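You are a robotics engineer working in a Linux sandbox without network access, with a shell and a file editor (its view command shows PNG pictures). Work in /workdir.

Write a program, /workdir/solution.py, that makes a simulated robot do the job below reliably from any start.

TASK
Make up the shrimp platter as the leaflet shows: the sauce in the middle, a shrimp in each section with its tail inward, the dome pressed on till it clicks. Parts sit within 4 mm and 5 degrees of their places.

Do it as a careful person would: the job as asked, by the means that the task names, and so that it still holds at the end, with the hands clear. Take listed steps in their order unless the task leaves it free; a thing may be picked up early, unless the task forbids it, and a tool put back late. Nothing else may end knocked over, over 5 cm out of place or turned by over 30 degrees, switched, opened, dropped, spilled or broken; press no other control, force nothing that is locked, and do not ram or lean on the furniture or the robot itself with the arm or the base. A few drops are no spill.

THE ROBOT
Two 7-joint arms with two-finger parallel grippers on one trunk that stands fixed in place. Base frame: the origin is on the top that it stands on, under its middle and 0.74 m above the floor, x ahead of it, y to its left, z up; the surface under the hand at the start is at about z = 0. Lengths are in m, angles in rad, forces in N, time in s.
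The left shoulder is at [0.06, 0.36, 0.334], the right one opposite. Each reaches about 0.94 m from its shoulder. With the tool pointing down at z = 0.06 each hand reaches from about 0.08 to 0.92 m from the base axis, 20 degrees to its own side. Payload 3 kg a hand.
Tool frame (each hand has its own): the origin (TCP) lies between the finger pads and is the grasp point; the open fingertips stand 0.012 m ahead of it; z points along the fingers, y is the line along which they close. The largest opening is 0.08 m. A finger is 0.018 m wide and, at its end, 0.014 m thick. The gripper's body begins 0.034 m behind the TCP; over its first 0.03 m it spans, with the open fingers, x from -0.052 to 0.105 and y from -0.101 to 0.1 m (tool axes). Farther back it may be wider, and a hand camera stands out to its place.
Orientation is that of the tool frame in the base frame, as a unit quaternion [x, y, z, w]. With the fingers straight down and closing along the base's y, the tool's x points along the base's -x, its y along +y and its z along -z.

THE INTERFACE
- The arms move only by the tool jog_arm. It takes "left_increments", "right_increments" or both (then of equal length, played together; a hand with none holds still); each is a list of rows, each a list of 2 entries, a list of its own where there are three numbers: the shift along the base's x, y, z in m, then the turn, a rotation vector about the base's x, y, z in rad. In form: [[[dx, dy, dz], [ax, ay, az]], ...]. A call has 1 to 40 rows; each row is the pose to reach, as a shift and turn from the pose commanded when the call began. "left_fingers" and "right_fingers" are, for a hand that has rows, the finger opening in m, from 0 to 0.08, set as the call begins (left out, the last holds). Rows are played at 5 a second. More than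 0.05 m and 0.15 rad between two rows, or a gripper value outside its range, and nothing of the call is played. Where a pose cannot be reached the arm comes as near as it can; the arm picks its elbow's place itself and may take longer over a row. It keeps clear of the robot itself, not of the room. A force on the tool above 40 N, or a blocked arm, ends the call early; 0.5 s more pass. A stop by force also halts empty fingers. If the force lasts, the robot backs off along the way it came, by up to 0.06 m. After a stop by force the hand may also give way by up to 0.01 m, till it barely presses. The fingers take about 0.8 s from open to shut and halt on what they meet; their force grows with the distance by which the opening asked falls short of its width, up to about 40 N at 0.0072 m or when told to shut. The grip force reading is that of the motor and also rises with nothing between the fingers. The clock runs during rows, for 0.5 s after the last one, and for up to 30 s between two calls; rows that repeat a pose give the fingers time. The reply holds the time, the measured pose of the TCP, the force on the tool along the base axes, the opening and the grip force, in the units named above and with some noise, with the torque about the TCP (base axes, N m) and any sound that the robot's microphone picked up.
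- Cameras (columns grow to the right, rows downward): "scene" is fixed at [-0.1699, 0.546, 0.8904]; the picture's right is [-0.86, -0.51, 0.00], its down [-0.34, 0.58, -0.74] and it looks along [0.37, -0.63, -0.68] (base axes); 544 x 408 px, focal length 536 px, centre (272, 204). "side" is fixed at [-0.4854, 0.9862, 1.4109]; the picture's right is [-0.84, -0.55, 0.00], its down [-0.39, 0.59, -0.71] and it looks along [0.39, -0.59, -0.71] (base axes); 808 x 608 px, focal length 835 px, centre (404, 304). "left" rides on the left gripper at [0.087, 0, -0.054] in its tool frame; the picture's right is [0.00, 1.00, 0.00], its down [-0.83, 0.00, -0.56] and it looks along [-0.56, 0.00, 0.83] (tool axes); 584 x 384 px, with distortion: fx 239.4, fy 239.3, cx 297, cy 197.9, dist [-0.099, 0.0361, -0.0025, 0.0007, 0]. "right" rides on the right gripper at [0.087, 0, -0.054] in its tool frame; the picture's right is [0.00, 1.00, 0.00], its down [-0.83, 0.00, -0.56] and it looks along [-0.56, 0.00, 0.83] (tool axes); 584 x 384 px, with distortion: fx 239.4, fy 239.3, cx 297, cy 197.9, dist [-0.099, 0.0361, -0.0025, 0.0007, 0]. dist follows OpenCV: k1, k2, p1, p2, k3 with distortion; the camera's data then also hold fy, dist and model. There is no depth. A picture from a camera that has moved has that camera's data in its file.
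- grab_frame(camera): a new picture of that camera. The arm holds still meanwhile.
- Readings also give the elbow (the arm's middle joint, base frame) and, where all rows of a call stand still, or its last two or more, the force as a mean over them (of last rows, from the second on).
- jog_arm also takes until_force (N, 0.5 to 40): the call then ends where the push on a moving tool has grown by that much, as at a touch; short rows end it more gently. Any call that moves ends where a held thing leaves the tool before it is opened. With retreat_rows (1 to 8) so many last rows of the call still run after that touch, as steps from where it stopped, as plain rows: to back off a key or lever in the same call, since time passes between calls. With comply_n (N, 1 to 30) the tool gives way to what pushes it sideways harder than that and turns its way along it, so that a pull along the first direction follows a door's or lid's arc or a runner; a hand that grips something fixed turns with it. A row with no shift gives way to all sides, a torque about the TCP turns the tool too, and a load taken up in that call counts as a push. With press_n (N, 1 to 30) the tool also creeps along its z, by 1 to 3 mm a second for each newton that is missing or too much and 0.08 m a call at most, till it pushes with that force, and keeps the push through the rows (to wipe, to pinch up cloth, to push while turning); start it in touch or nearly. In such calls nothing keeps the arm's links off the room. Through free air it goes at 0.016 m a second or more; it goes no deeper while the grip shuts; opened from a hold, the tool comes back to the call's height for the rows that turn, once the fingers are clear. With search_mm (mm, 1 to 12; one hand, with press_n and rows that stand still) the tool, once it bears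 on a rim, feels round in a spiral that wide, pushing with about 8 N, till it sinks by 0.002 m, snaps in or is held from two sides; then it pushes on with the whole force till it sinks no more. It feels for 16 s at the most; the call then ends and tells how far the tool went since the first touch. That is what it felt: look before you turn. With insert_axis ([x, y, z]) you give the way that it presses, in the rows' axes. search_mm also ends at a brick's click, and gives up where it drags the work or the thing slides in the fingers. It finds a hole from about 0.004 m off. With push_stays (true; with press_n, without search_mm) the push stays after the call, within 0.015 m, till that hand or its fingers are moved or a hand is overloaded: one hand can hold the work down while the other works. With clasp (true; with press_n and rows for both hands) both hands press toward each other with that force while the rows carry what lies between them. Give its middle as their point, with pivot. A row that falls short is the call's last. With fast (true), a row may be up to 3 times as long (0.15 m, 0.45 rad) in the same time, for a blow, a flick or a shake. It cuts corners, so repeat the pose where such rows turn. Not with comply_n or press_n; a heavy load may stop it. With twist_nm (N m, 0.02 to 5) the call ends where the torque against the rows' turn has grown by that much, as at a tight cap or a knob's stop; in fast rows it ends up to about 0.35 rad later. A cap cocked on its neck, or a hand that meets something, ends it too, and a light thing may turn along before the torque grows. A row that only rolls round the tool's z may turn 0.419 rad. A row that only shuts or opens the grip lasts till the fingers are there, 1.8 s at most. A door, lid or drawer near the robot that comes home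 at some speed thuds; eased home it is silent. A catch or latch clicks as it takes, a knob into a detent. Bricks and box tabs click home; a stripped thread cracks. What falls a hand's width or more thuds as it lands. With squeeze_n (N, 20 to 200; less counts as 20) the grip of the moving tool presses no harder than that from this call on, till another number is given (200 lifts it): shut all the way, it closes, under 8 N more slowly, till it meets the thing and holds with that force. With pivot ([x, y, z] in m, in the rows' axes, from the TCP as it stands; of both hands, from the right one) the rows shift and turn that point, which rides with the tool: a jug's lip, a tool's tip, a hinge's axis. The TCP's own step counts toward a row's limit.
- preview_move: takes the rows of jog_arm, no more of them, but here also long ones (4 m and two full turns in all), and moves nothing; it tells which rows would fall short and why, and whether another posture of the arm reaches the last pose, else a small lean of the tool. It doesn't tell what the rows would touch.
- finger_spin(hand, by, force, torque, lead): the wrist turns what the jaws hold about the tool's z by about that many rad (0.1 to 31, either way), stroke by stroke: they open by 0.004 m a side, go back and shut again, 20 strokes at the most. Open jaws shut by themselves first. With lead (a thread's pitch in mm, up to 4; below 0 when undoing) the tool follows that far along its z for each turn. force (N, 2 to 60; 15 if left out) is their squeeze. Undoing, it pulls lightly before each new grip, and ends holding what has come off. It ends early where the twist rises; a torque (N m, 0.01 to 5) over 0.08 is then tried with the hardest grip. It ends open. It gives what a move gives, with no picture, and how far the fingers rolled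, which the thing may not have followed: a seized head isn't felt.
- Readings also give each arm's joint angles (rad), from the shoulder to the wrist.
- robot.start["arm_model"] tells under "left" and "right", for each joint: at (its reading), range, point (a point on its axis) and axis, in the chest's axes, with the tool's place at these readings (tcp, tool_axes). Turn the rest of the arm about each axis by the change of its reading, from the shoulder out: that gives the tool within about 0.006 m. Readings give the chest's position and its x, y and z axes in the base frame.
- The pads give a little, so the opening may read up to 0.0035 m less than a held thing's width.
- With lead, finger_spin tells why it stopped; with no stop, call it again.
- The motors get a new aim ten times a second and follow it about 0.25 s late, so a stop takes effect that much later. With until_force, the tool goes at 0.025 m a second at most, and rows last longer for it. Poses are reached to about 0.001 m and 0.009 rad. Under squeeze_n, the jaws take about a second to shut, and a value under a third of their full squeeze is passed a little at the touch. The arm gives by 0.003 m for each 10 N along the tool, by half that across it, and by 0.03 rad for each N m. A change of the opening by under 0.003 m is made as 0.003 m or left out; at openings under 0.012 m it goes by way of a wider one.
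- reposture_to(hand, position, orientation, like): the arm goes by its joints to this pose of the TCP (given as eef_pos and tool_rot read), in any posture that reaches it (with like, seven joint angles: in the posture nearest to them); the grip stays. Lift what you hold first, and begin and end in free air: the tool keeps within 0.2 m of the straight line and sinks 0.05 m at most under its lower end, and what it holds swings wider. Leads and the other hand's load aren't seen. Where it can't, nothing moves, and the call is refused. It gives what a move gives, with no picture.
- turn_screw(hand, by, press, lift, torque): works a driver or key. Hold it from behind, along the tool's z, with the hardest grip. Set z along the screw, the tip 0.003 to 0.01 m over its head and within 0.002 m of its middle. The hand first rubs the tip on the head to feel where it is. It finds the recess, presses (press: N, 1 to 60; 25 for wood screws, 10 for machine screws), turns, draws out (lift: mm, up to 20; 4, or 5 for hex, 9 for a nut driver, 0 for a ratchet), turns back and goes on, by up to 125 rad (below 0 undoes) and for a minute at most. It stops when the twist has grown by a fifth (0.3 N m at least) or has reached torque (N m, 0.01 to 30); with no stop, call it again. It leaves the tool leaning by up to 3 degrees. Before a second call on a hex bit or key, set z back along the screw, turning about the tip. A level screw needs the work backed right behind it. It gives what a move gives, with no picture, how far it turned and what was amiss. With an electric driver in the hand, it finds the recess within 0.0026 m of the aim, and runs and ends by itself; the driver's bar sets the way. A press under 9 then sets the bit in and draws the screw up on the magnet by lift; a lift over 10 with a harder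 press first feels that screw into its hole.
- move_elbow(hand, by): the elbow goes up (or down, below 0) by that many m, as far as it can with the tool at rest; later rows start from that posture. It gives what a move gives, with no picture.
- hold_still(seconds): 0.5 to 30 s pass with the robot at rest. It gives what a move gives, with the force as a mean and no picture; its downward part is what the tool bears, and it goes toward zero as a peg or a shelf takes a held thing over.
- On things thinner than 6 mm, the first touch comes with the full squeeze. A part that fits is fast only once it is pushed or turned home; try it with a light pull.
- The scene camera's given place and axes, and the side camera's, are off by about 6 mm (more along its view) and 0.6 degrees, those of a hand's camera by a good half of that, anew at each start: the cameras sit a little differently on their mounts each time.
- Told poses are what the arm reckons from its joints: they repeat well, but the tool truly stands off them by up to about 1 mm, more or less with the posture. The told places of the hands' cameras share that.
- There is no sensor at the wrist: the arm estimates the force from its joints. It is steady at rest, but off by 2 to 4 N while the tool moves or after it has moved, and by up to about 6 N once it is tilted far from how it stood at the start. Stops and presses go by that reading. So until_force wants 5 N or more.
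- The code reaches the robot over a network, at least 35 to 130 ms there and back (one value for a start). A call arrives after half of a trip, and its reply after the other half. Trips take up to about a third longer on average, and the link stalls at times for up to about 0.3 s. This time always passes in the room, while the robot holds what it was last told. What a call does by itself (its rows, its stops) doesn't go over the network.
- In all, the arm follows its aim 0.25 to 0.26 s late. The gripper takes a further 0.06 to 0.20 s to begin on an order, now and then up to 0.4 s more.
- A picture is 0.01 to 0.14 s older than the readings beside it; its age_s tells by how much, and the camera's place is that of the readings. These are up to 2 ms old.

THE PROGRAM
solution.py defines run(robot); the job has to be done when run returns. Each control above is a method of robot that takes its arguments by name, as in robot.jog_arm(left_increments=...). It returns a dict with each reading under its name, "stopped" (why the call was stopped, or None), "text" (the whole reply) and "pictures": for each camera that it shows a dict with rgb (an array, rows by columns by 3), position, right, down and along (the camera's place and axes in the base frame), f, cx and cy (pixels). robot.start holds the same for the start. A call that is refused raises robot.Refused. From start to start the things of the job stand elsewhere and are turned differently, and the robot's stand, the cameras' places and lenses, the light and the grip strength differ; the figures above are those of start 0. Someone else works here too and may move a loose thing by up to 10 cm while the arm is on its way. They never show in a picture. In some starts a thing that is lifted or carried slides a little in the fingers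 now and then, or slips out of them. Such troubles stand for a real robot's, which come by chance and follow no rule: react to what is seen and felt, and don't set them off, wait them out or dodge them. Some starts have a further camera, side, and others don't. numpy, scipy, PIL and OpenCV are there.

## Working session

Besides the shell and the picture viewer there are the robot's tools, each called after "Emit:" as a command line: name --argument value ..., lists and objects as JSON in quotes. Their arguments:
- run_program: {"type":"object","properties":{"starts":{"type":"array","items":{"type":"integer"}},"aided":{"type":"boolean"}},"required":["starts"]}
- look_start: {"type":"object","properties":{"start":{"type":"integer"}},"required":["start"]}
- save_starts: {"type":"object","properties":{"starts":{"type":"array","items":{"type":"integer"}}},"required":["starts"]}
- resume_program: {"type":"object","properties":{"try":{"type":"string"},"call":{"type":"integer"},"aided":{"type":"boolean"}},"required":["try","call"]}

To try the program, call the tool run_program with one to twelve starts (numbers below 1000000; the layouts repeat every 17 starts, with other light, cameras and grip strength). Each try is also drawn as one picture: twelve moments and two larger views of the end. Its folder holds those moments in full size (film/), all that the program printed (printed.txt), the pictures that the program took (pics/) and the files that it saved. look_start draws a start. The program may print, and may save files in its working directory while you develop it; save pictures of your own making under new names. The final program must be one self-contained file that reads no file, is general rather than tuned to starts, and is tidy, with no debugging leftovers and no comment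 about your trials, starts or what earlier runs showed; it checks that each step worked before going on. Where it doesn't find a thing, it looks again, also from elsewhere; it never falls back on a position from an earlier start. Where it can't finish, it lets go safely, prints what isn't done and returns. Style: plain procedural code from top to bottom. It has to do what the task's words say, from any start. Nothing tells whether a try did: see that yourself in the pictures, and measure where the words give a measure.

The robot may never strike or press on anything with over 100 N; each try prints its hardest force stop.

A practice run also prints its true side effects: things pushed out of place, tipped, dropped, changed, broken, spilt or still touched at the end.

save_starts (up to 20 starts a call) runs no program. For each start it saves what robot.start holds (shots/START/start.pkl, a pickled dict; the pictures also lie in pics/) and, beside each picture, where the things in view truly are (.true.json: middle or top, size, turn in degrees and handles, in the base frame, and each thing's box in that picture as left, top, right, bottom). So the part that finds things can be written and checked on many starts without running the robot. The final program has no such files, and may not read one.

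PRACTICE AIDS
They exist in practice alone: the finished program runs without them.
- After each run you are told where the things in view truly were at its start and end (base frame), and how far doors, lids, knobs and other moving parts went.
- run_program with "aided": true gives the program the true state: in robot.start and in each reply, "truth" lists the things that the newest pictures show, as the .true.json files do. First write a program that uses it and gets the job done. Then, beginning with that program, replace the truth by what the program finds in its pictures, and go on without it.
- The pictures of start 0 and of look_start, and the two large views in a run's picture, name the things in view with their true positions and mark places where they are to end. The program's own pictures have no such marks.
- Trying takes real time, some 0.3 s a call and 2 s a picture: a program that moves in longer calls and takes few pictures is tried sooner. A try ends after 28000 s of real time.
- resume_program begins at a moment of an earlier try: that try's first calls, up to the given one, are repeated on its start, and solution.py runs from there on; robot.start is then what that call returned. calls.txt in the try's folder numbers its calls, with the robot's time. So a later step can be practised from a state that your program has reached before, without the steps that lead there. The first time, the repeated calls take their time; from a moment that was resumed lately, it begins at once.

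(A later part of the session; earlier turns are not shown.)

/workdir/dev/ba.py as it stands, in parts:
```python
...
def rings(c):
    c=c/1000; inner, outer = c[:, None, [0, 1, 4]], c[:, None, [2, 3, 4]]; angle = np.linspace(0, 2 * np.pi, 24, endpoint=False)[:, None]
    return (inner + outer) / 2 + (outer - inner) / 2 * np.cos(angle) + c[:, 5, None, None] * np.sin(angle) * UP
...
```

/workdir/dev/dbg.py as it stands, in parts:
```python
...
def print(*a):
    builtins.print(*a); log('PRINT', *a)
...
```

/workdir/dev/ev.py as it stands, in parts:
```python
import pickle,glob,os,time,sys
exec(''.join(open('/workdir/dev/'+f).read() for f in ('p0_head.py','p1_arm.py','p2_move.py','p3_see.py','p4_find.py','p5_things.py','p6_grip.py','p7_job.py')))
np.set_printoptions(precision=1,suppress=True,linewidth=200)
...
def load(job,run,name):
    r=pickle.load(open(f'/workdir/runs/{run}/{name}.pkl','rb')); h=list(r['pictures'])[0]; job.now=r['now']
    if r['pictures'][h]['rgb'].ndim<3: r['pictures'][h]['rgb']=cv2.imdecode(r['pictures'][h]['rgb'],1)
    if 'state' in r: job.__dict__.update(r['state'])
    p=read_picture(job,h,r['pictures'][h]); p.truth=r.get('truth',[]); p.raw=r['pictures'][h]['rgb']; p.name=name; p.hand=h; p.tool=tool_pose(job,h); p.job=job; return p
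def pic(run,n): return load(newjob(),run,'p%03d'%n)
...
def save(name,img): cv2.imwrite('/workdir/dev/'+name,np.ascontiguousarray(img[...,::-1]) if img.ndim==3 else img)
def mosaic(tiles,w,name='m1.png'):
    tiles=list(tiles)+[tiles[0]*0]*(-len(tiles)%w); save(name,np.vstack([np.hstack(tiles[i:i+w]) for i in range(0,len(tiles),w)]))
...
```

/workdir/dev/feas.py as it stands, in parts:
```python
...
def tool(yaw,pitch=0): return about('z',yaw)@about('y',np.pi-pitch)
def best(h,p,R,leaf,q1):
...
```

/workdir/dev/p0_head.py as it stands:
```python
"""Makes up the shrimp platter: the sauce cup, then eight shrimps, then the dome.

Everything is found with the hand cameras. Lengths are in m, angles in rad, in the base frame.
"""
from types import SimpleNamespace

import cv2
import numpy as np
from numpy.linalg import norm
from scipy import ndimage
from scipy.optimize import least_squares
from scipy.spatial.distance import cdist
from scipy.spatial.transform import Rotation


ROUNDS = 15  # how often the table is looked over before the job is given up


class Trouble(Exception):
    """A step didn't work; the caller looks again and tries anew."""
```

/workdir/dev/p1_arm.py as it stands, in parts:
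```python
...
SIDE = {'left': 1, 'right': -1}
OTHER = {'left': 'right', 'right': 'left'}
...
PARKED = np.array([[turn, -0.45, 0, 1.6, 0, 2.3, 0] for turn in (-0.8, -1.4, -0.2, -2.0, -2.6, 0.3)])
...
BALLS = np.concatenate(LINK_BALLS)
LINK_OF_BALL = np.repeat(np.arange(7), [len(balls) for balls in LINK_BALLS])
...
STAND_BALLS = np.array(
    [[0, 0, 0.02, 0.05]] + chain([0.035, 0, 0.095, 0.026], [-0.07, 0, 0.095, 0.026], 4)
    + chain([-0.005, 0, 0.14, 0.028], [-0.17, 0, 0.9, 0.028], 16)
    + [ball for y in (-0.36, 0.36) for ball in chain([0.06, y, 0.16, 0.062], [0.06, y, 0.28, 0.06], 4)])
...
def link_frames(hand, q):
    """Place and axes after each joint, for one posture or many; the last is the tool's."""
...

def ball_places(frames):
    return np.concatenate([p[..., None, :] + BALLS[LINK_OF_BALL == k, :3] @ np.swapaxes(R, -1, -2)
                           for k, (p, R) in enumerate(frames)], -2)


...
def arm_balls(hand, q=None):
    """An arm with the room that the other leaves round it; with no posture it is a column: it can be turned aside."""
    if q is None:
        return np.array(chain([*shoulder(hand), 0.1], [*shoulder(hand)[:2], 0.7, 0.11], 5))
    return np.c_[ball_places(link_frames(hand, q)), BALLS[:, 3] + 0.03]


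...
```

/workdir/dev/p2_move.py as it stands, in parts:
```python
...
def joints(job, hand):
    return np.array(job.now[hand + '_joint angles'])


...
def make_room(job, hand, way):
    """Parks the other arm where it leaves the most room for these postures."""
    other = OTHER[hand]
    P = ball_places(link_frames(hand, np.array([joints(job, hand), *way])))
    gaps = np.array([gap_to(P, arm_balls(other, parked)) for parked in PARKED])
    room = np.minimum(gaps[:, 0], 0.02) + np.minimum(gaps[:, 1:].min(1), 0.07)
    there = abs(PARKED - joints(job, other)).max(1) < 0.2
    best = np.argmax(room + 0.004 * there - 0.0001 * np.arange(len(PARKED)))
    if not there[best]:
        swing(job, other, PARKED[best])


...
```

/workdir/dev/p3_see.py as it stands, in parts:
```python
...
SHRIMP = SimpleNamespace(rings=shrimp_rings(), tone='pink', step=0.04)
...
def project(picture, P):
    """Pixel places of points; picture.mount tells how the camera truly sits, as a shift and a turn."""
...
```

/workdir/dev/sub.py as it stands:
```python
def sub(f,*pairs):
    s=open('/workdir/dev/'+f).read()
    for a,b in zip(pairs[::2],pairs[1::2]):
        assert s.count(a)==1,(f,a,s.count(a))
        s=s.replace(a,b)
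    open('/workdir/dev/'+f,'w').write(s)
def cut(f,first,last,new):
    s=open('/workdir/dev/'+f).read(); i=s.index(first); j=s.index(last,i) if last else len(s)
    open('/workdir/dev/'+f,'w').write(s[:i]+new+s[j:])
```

View /workdir/dev/m1.png

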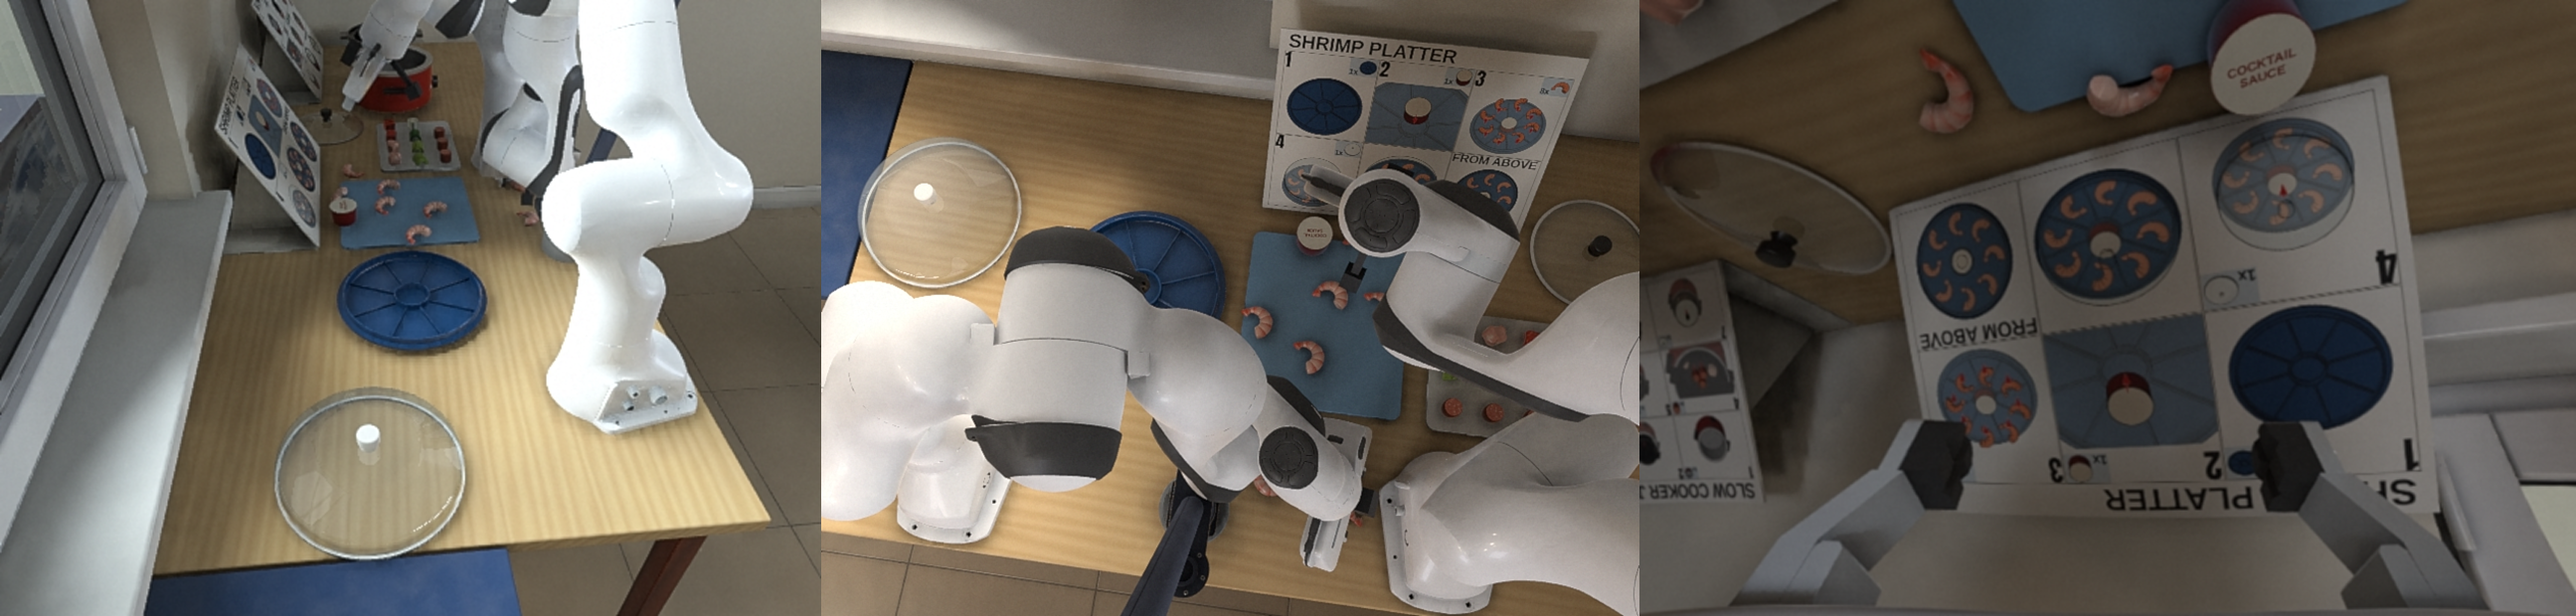

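```bash
cd /workdir/dev; cat > t1.py <<'E'
exec(open('ev.py').read())
import json
T=[]
Q={'left':np.array([1.44,0.672,0.002,2.189,-0.908,-0.169,0.604]),'right':np.array([0.779,-0.542,-0.306,2.889,-0.965,0.624,1.552])}
for f in ('012_scene','013_side'):
    c=json.load(open(f'../runs/021_start7/pics/{f}.json')); im=cv2.imread(f'../runs/021_start7/pics/{f}.png')[...,::-1]; k=760/im.shape[0]; im=cv2.resize(im,None,fx=k,fy=k,interpolation=cv2.INTER_CUBIC)
    A=np.array([c['right'],c['down'],c['along']]).T
    def draw(P,r,col):
        l=(P-c['position'])@A; cv2.circle(im,tuple((k*(np.array([c['cx'],c['cy']])+c['f']*l[:2]/l[2])).astype(int).tolist()),int(k*c['f']*r/l[2]),col,1)
    for h in SIDE:
        for P,b,l in zip(ball_places(link_frames(h,Q[h])),BALLS,LINK_OF_BALL): draw(P,b[3],(255,0,0) if l==4 else (0,160,0))
    for b in STAND_BALLS[:21]: draw(b[:3],b[3],(0,255,255))
    T.append(im)
save('m1.png',np.hstack([T[0][:500,350:950],T[1][260:760,150:1000]]))
E
python3 t1.py
```

```text
(no output)
```

View /workdir/dev/m1.png

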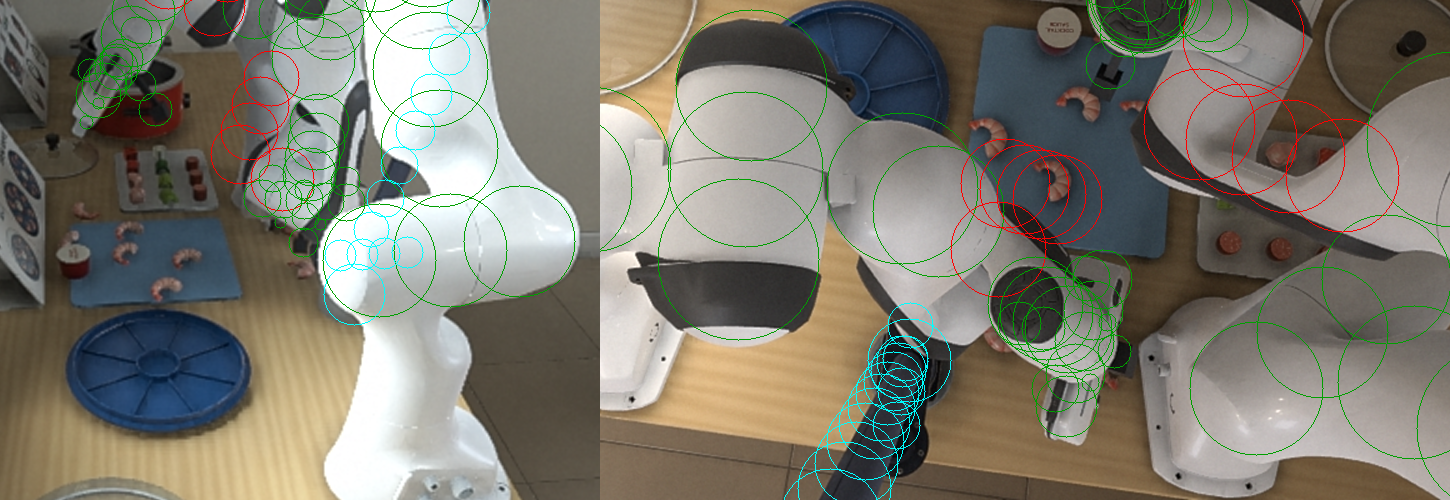

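```bash
cd /workdir/dev; grep -n "ball_places" p*.py ev.py dbg.py | cut -c1-140; python3 - <<'E'
import re
from sub import *
sub('p1_arm.py','''def ball_places(frames):
    return np.concatenate([p[..., None, :] + BALLS[LINK_OF_BALL == k, :3] @ np.swapaxes(R, -1, -2)
                           for k, (p, R) in enumerate(frames)], -2)''','''def ball_places(hand, q):
    """Where an arm's balls are, for one posture or many; the left arm is the mirror image of the right."""
    local = BALLS[:, :3] * [1, -SIDE[hand], 1]
    return np.concatenate([p[..., None, :] + local[LINK_OF_BALL == k] @ np.swapaxes(R, -1, -2)
                           for k, (p, R) in enumerate(link_frames(hand, q))], -2)''')
for f in ('p1_arm.py','p2_move.py','p7_job.py','ev.py'):
    s=open(f).read()
    s=s.replace("ball_places(link_frames(hand, np.array([joints(job, hand), *way])))","ball_places(hand, np.array([joints(job, hand), *way]))")
    s=re.sub(r"ball_places\(link_frames\((\w+), ?(\w+)\)\)",r"ball_places(\1, \2)",s); open(f,'w').write(s)
E
cat >> ev.py <<'E'
def gaps(hand,q,oq):
    P=ball_places(hand,q); out=[]
    b=np.hypot(P[:,0]-.06,abs(P[:,1])-.36)-.1; f=np.where(P[:,2]>.145,np.hypot(np.maximum(b,0),P[:,2]-.145),b)-BALLS[:,3]
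    O=arm_balls(OTHER[hand],oq)-[0,0,0,.03]
    for nm,G in [(nm,(cdist(P,B[:,:3])-B[:,3]-BALLS[:,3,None]).min(1)) for nm,B in (('mast',STAND_BALLS[5:21]),('brk',STAND_BALLS[:5]),('col',STAND_BALLS[21:]),('sh',O[:3]),('arm',O[3:]))]+[('foot',f)]:
        a,h=G[(LINK_OF_BALL>=2)&(LINK_OF_BALL<6)].min()*1000,G[LINK_OF_BALL==6].min()*1000
        out.append('%s %s/%s'%(nm,'%.0f'%a if a<70 else '-','%.0f'%h if h<70 else '-') if min(a,h)<70 else '')
    return ' '.join(out)
E
cat > t1.py <<'E'
exec(open('ev.py').read())
np.set_printoptions(precision=1)
import re
for yaw,z,y,(p,R),q,oq,st,t in pickle.load(open('../runs/020_start7/probe.pkl','rb')):
    why=re.findall(r"\(row \d+: ([^;]*)",' '.join(t))
    print('%.0f'%(np.degrees(yaw)),(p*1000).round().astype(int),gaps('left',q,oq),'BLOCKED'*bool(st),why[:1] and why[0][23:30])
for n in (115,116,117,119,120,183):
    j=pic('019_start7',n).job; print(n,gaps('left',joints(j,'left'),joints(j,'right')))
print(gaps('left',np.array([1.44,0.672,0.002,2.189,-0.908,-0.169,0.604]),PARKED[1]))
E
python3 t1.py | sed 's/  */ /g'
```

```text
p1_arm.py:95:def ball_places(frames):
p1_arm.py:111:    return np.c_[ball_places(link_frames(hand, q)), BALLS[:, 3] + 0.03]
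p1_arm.py:136:    P = ball_places(link_frames(hand, Q))
p2_move.py:58:    P = ball_places(link_frames(hand, Q))
p2_move.py:122:    P = ball_places(link_frames(hand, np.array([joints(job, hand), *way])))
p7_job.py:89:                P = ball_places(link_frames(hand, q)) - 0.07 * UP
ev.py:38:    P=ball_places(link_frames(hand,q)); out=[]
180 [ 164 -200 60] col -/45 foot 58/3 robot's
180 [ 7 -140 60] mast -7/9 brk -/15 col -/65 sh 59/- foot -/23 robot's
180 [ 66 -70 60] mast -5/10 brk 54/-16 robot's
180 [72 -1 60] mast 13/3 brk 35/-23 robot's
180 [61 70 60] mast 31/6 brk 53/-19 robot's
180 [ 126 -200 179] mast 59/- col -/15 sh 48/41 arm 27/65 foot -/42 other a
180 [ 67 -140 180] mast -4/54 col -/54 sh 67/37 robot's
180 [ 53 -70 180] mast -5/18 brk -/56 robot's
180 [ 44 0 180] mast 6/-8 brk -/55 robot's
180 [ 12 70 180] mast 15/-22 brk -/55 robot's
180 [ 195 -199 320] arm 5/23 other a
180 [ 42 -140 320] mast -9/59 sh -/16 arm 57/46 other a
180 [-20 -70 320] mast 1/-21 robot's
180 [ 13 0 320] mast 7/-3 robot's
180 [-20 70 320] mast 13/-22 robot's
-90 [ -5 -200 60] mast -2/61 brk 62/52 foot -/40 robot's
-90 [ 55 -140 60] mast 1/33 brk 60/-4 BLOCKED robot's
-90 [138 -69 60] mast -4/27 brk -/5 BLOCKED []
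-90 [124 0 60] mast 30/-0 brk 63/-22 robot's
-90 [143 69 61] mast -/56 brk -/40 col 24/- foot 40/- robot's
-90 [ -17 -200 180] mast -6/53 sh 43/54 foot -/62 robot's
-90 [ 2 -140 180] mast -4/-1 robot's
-90 [ 16 -70 180] mast -9/-18 robot's
-90 [ 92 0 180] mast 63/-11 brk -/51 robot's
-90 [168 69 179] mast 56/- s at th
-90 [ 42 -200 320] mast -7/- sh -/28 arm -/61 robot's
-90 [ -6 -140 320] mast -3/8 robot's
-90 [-14 -70 320] mast -9/-17 robot's
-90 [ 61 -1 320] mast 64/-8 robot's
-90 [-121 70 319] mast 47/29 []
115 mast -8/- brk -/68 foot -/36
116 mast -5/- brk 57/53 foot -/37
117 mast -11/- brk 35/64 foot 65/27
119 mast -11/- brk 36/64 foot 65/27
120 mast -5/- brk 57/54 foot -/37
183 mast -6/- brk 35/66 foot 65/28
mast 2/- brk 8/61 foot 48/17
```

```bash
cd /workdir/dev; cat > t1.py <<'E'
exec(open('ev.py').read())
np.set_printoptions(precision=3)
T=[]
for n in (41,53):
    p=pic('019_start1',n); j=p.job; P=ball_places('left',joints(j,'left')); i=np.argsort(-(P[:,0]+BALLS[:,3]))[:3]
    print(n,p.tool[0],j.leaflet.foot,[(k,(P[k,0]+BALLS[k,3]).round(3),P[k,2].round(3)) for k in i])
for n in (0,1,9,41):
    p=pic('019_start1',n); im=cv2.resize(p.raw,None,fx=1.5,fy=1.5); print(n,p.position)
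    for (x,z),c in (((0.756,0),(255,0,0)),((0.716,0.1),(0,255,0)),((0.716,0.16),(0,0,255))):
        uv=project(p,np.array([[x,y,z] for y in np.arange(0.05,0.8,0.02)]))
        for u in uv: cv2.circle(im,tuple((u*1.5).astype(int).tolist()),2,c,-1)
    T.append(im)
mosaic(T,2)
E
python3 t1.py
```

```text
41 [0.592 0.251 0.095] [ 0.56  -0.188  0.   ] [(np.int64(20), np.float64(0.692), np.float64(0.16)), (np.int64(28), np.float64(0.674), np.float64(0.214)), (np.int64(21), np.float64(0.66), np.float64(0.161))]
53 [0.594 0.252 0.094] [ 0.554 -0.188  0.   ] [(np.int64(24), np.float64(0.693), np.float64(0.159)), (np.int64(30), np.float64(0.675), np.float64(0.213)), (np.int64(23), np.float64(0.661), np.float64(0.159))]
0 [0.381 0.1   0.45 ]
1 [0.361 0.44  0.45 ]
9 [0.503 0.201 0.211]
41 [0.635 0.331 0.144]
```

View /workdir/dev/m1.png

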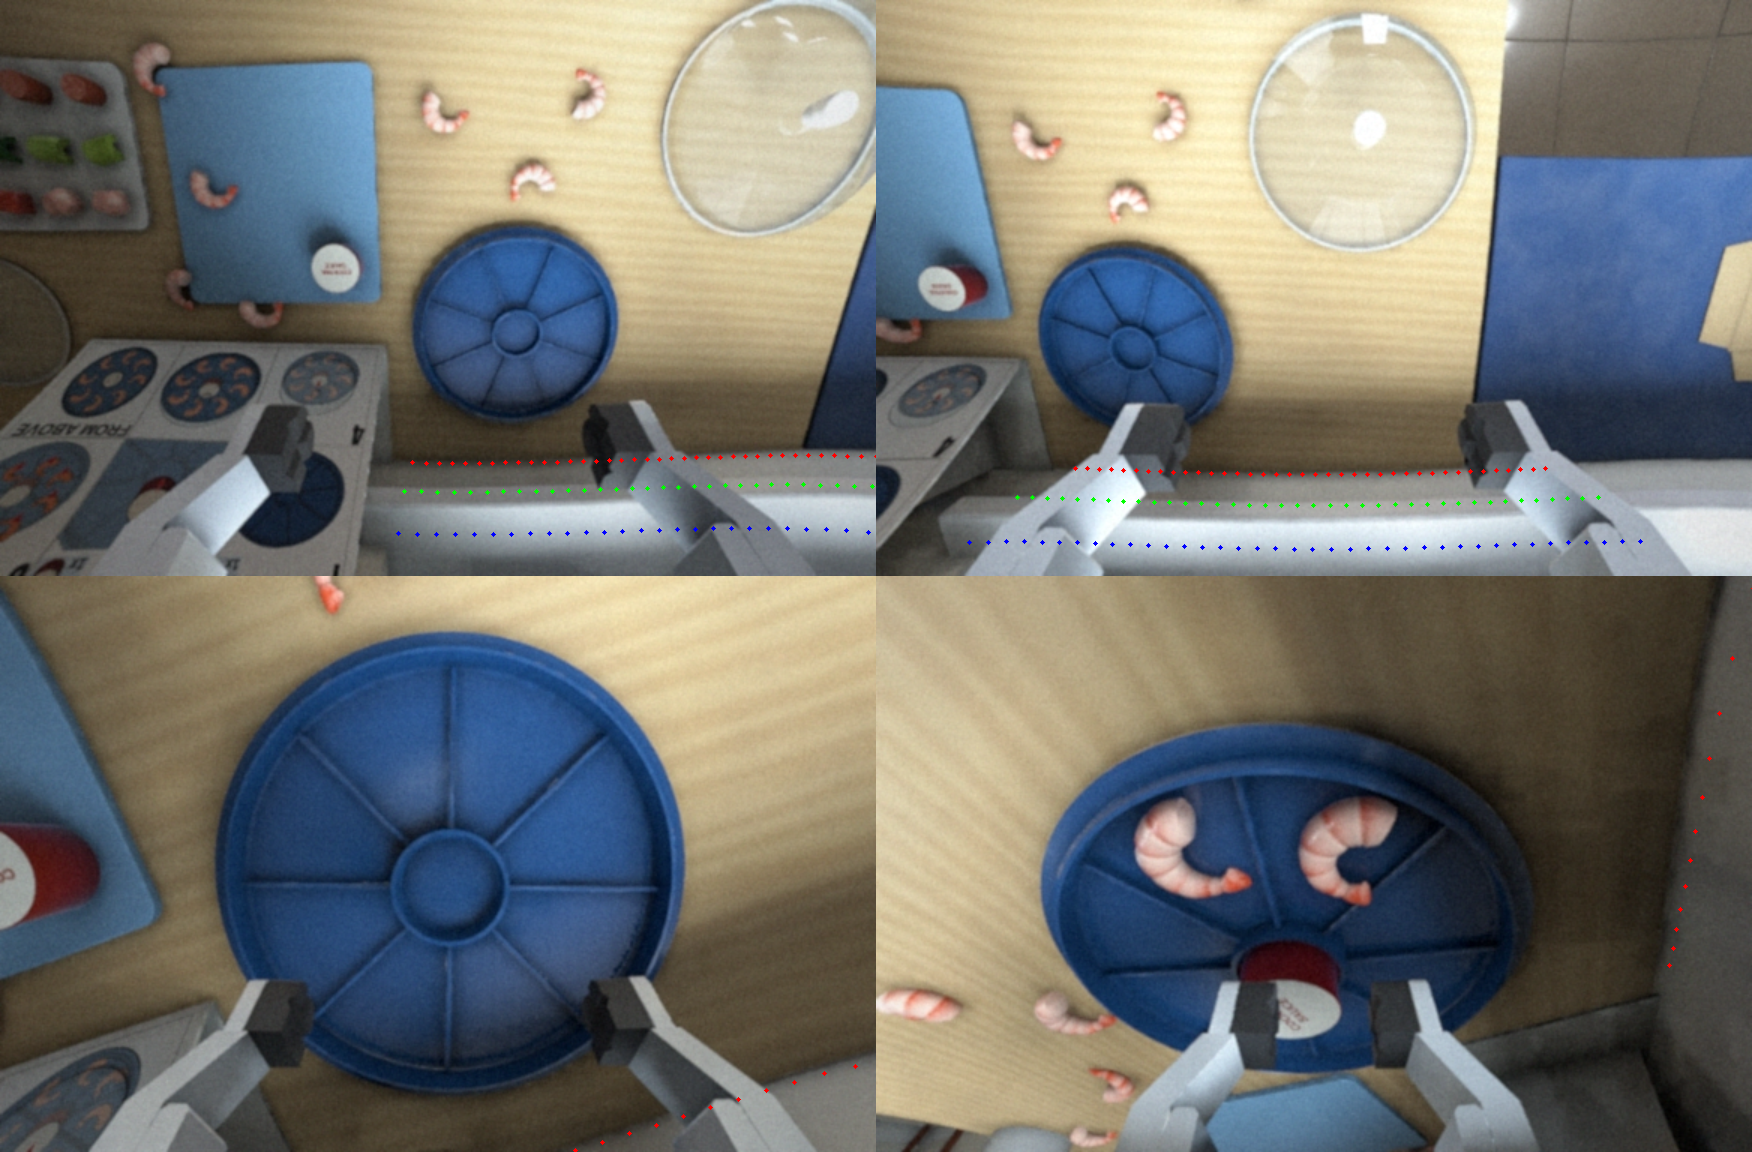

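```bash
cd /workdir/dev; cat > t1.py <<'E'
exec(open('ev.py').read())
# 2D search of holds around the body with one finger in the hollow
res=0.25; N=400
im=np.zeros((N,N),np.uint8); C=((SHRIMP.rings[...,:2]*1000/res+N/2)*16).astype(np.int32)
for k in range(len(C)-1): cv2.fillConvexPoly(im,cv2.convexHull(C[k:k+2].reshape(-1,2)),1,shift=4)
D=ndimage.distance_transform_edt(im==0)*res
ys,xs=np.nonzero(im); P=np.c_[xs,ys]*res-N/2*res
def clear(c,d,op):
    t=np.array([-d[1],d[0]]); G=[c+s*d*(op/2+a)+t*b for s in(-1,1) for a in np.linspace(0,14,8) for b in np.linspace(-9,9,10)]
    G=(np.array(G)/res+N/2).astype(int).clip(0,N-1); return D[G[:,1],G[:,0]].min()
for ang in range(-30,180,15):
    d=np.array([np.cos(np.radians(ang)),np.sin(np.radians(ang))]); t=np.array([-d[1],d[0]]); best=[]
    for s in np.arange(-30,30,1.):
        S=P[abs(P@t-s)<9]
        if not len(S): continue
        u=np.sort(S@d); cuts=np.r_[0,np.nonzero(np.diff(u)>3)[0]+1,len(u)]
        for a,b in zip(cuts[:-1],cuts[1:]):
            lo,hi=u[a],u[b-1]; w=hi-lo
            if w>30 or w<14: continue
            c=t*s+d*(lo+hi)/2; cl=clear(c,d,w+8)
            B=S[(S@d>=lo)&(S@d<=hi)]; m1=(B[B@d<lo+.7]@t-s); m2=(B[B@d>hi-.7]@t-s)
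            off=max(m1.min()-m2.max(),m2.min()-m1.max(),0)
            if cl>1.2: best.append((round(off,1),c.round().tolist(),round(w,1),round(cl,1)))
    print(ang,sorted(best)[:1],[b for b in best][::3])
E
python3 t1.py | sed 's/np.float64//g; s/[()]//g' | cut -c1-260
```

```text
-30 [0, [17.0, 19.0], 28.0, 1.5] [1.1, [-23.0, -14.0], 14.1, 3.9, 4.0, [-21.0, -11.0], 14.6, 3.9, 7.7, [-20.0, -8.0], 15.2, 1.7, 0, [18.0, 21.0], 18.8, 1.2]
-15 [0, [9.0, 23.0], 23.5, 1.5] [0.0, [15.0, -25.0], 16.4, 2.5, 0, [15.0, -22.0], 19.3, 2.9, 0, [15.0, -19.0], 20.7, 1.8, 0, [9.0, 23.0], 23.5, 1.5]
0 [0, [1.0, 23.0], 27.8, 2.0] [0.0, [18.0, -23.0], 16.5, 2.1, 0, [18.0, -20.0], 20.2, 3.8, 0, [18.0, -17.0], 20.8, 4.0, 0, [18.0, -14.0], 21.2, 3.2, 0, [1.0, 23.0], 27.8, 2.0, 0.0, [2.0, 26.0], 17.5, 1.2]
15 [0, [-8.0, 23.0], 26.1, 1.3] [0, [23.0, -22.0], 15.5, 2.3, 0, [21.0, -19.0], 20.2, 3.9, 0, [20.0, -16.0], 20.7, 4.0, 0, [19.0, -14.0], 20.9, 3.8, 0, [18.0, -11.0], 21.1, 3.6, 0, [17.0, -8.0], 21.9, 3.0, 0, [-8.0, 23.0], 26.1, 1.3]
30 [0, [-16.0, 21.0], 19.9, 1.7] [0, [26.0, -20.0], 15.2, 2.9, 0, [24.0, -18.0], 18.8, 3.1, 0, [22.0, -15.0], 21.6, 3.5, 0, [21.0, -12.0], 22.8, 3.7, 0.5, [19.0, -10.0], 23.0, 3.8, 0.5, [18.0, -7.0], 23.0, 2.5, 0.5, [16.0, -4.0], 23.0, 1.3, 0, [-15.0, 20.0], 2
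45 [0, [-22.0, 16.0], 19.1, 1.8] [0, [27.0, -16.0], 17.9, 3.0, 0, [25.0, -13.0], 21.6, 3.4, 0, [23.0, -11.0], 23.7, 3.6, 0, [21.0, -9.0], 24.4, 3.8, 2.3, [19.0, -6.0], 24.9, 3.8, 4.1, [17.0, -4.0], 25.3, 3.8, 4.1, [15.0, -2.0], 25.3, 3.6, 0, [-21.0, 15.0], 26.
60 [0, [19.0, -4.0], 26.9, 3.9] [0, [28.0, -11.0], 21.3, 3.3, 0, [26.0, -9.0], 23.2, 3.4, 0, [23.0, -7.0], 25.3, 3.2, 0, [21.0, -5.0], 26.7, 3.9, 0.1, [19.0, -4.0], 26.9, 3.8, 0.5, [16.0, -2.0], 27.2, 3.8, 3.9, [14.0, -1.0], 27.6, 3.8, 6.1, [11.0, 1.0], 27.8, 
75 [0, [-30.0, -1.0], 29.6, 2.5] [0, [29.0, -8.0], 24.1, 2.7, 3.0, [26.0, -6.0], 26.9, 3.1, 4.9, [24.0, -5.0], 28.4, 3.4, 7.8, [21.0, -3.0], 29.4, 3.4, 2.1, [2.0, 5.0], 27.2, 1.9]
90 [0, [-4.0, 8.0], 20.8, 1.8] [2.0, [30.0, -5.0], 28.8, 2.7, 0, [-4.0, 8.0], 20.8, 1.8, 7.0, [-26.0, -3.0], 28.8, 3.1, 4.5, [-29.0, -5.0], 24.8, 1.8]
105 [0, [-28.0, -8.0], 19.6, 2.6] [0, [31.0, 0.0], 28.5, 2.1, 11.7, [-11.0, 2.0], 28.3, 3.8, 11.7, [-14.0, 1.0], 28.3, 3.8, 8.3, [-16.0, -0.0], 27.4, 3.6, 6.1, [-19.0, -2.0], 26.6, 3.8, 2.9, [-22.0, -3.0], 25.6, 3.6, 0.9, [-25.0, -5.0], 23.7, 3.0, 0, [-27.0, -
120 [0, [-27.0, -11.0], 16.4, 2.9] [0, [30.0, 8.0], 21.4, 1.2, 8.8, [-13.0, 1.0], 23.6, 2.9, 8.5, [-16.0, -1.0], 23.4, 3.9, 8.0, [-18.0, -3.0], 23.3, 4.0, 7.2, [-21.0, -4.0], 22.7, 3.5, 4.2, [-23.0, -6.0], 21.1, 3.6, 1.8, [-25.0, -9.0], 19.2, 3.1, 0, [-27.0, -
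135 [0, [-26.0, -15.0], 14.3, 3.5] [0.0, [25.0, 16.0], 18.4, 1.3, 0, [23.0, 14.0], 28.6, 1.8, 10.3, [-19.0, -4.0], 19.4, 3.7, 7.8, [-20.0, -6.0], 18.7, 4.0, 5.7, [-22.0, -9.0], 17.7, 3.7, 2.5, [-24.0, -12.0], 16.3, 3.7, 0, [-25.0, -14.0], 14.7, 3.6]
150 [0, [17.0, 19.0], 28.0, 1.5] [0, [19.0, 22.0], 15.0, 1.2, 0, [17.0, 19.0], 28.0, 1.5, 4.8, [-21.0, -10.0], 14.8, 3.3, 1.9, [-22.0, -13.0], 14.3, 3.9]
165 [0, [9.0, 23.0], 23.5, 1.5] [0, [9.0, 23.0], 23.5, 1.5, 0, [15.0, -19.0], 20.7, 1.8, 0, [15.0, -22.0], 19.3, 2.9, 0.0, [15.0, -25.0], 16.4, 2.5]
```

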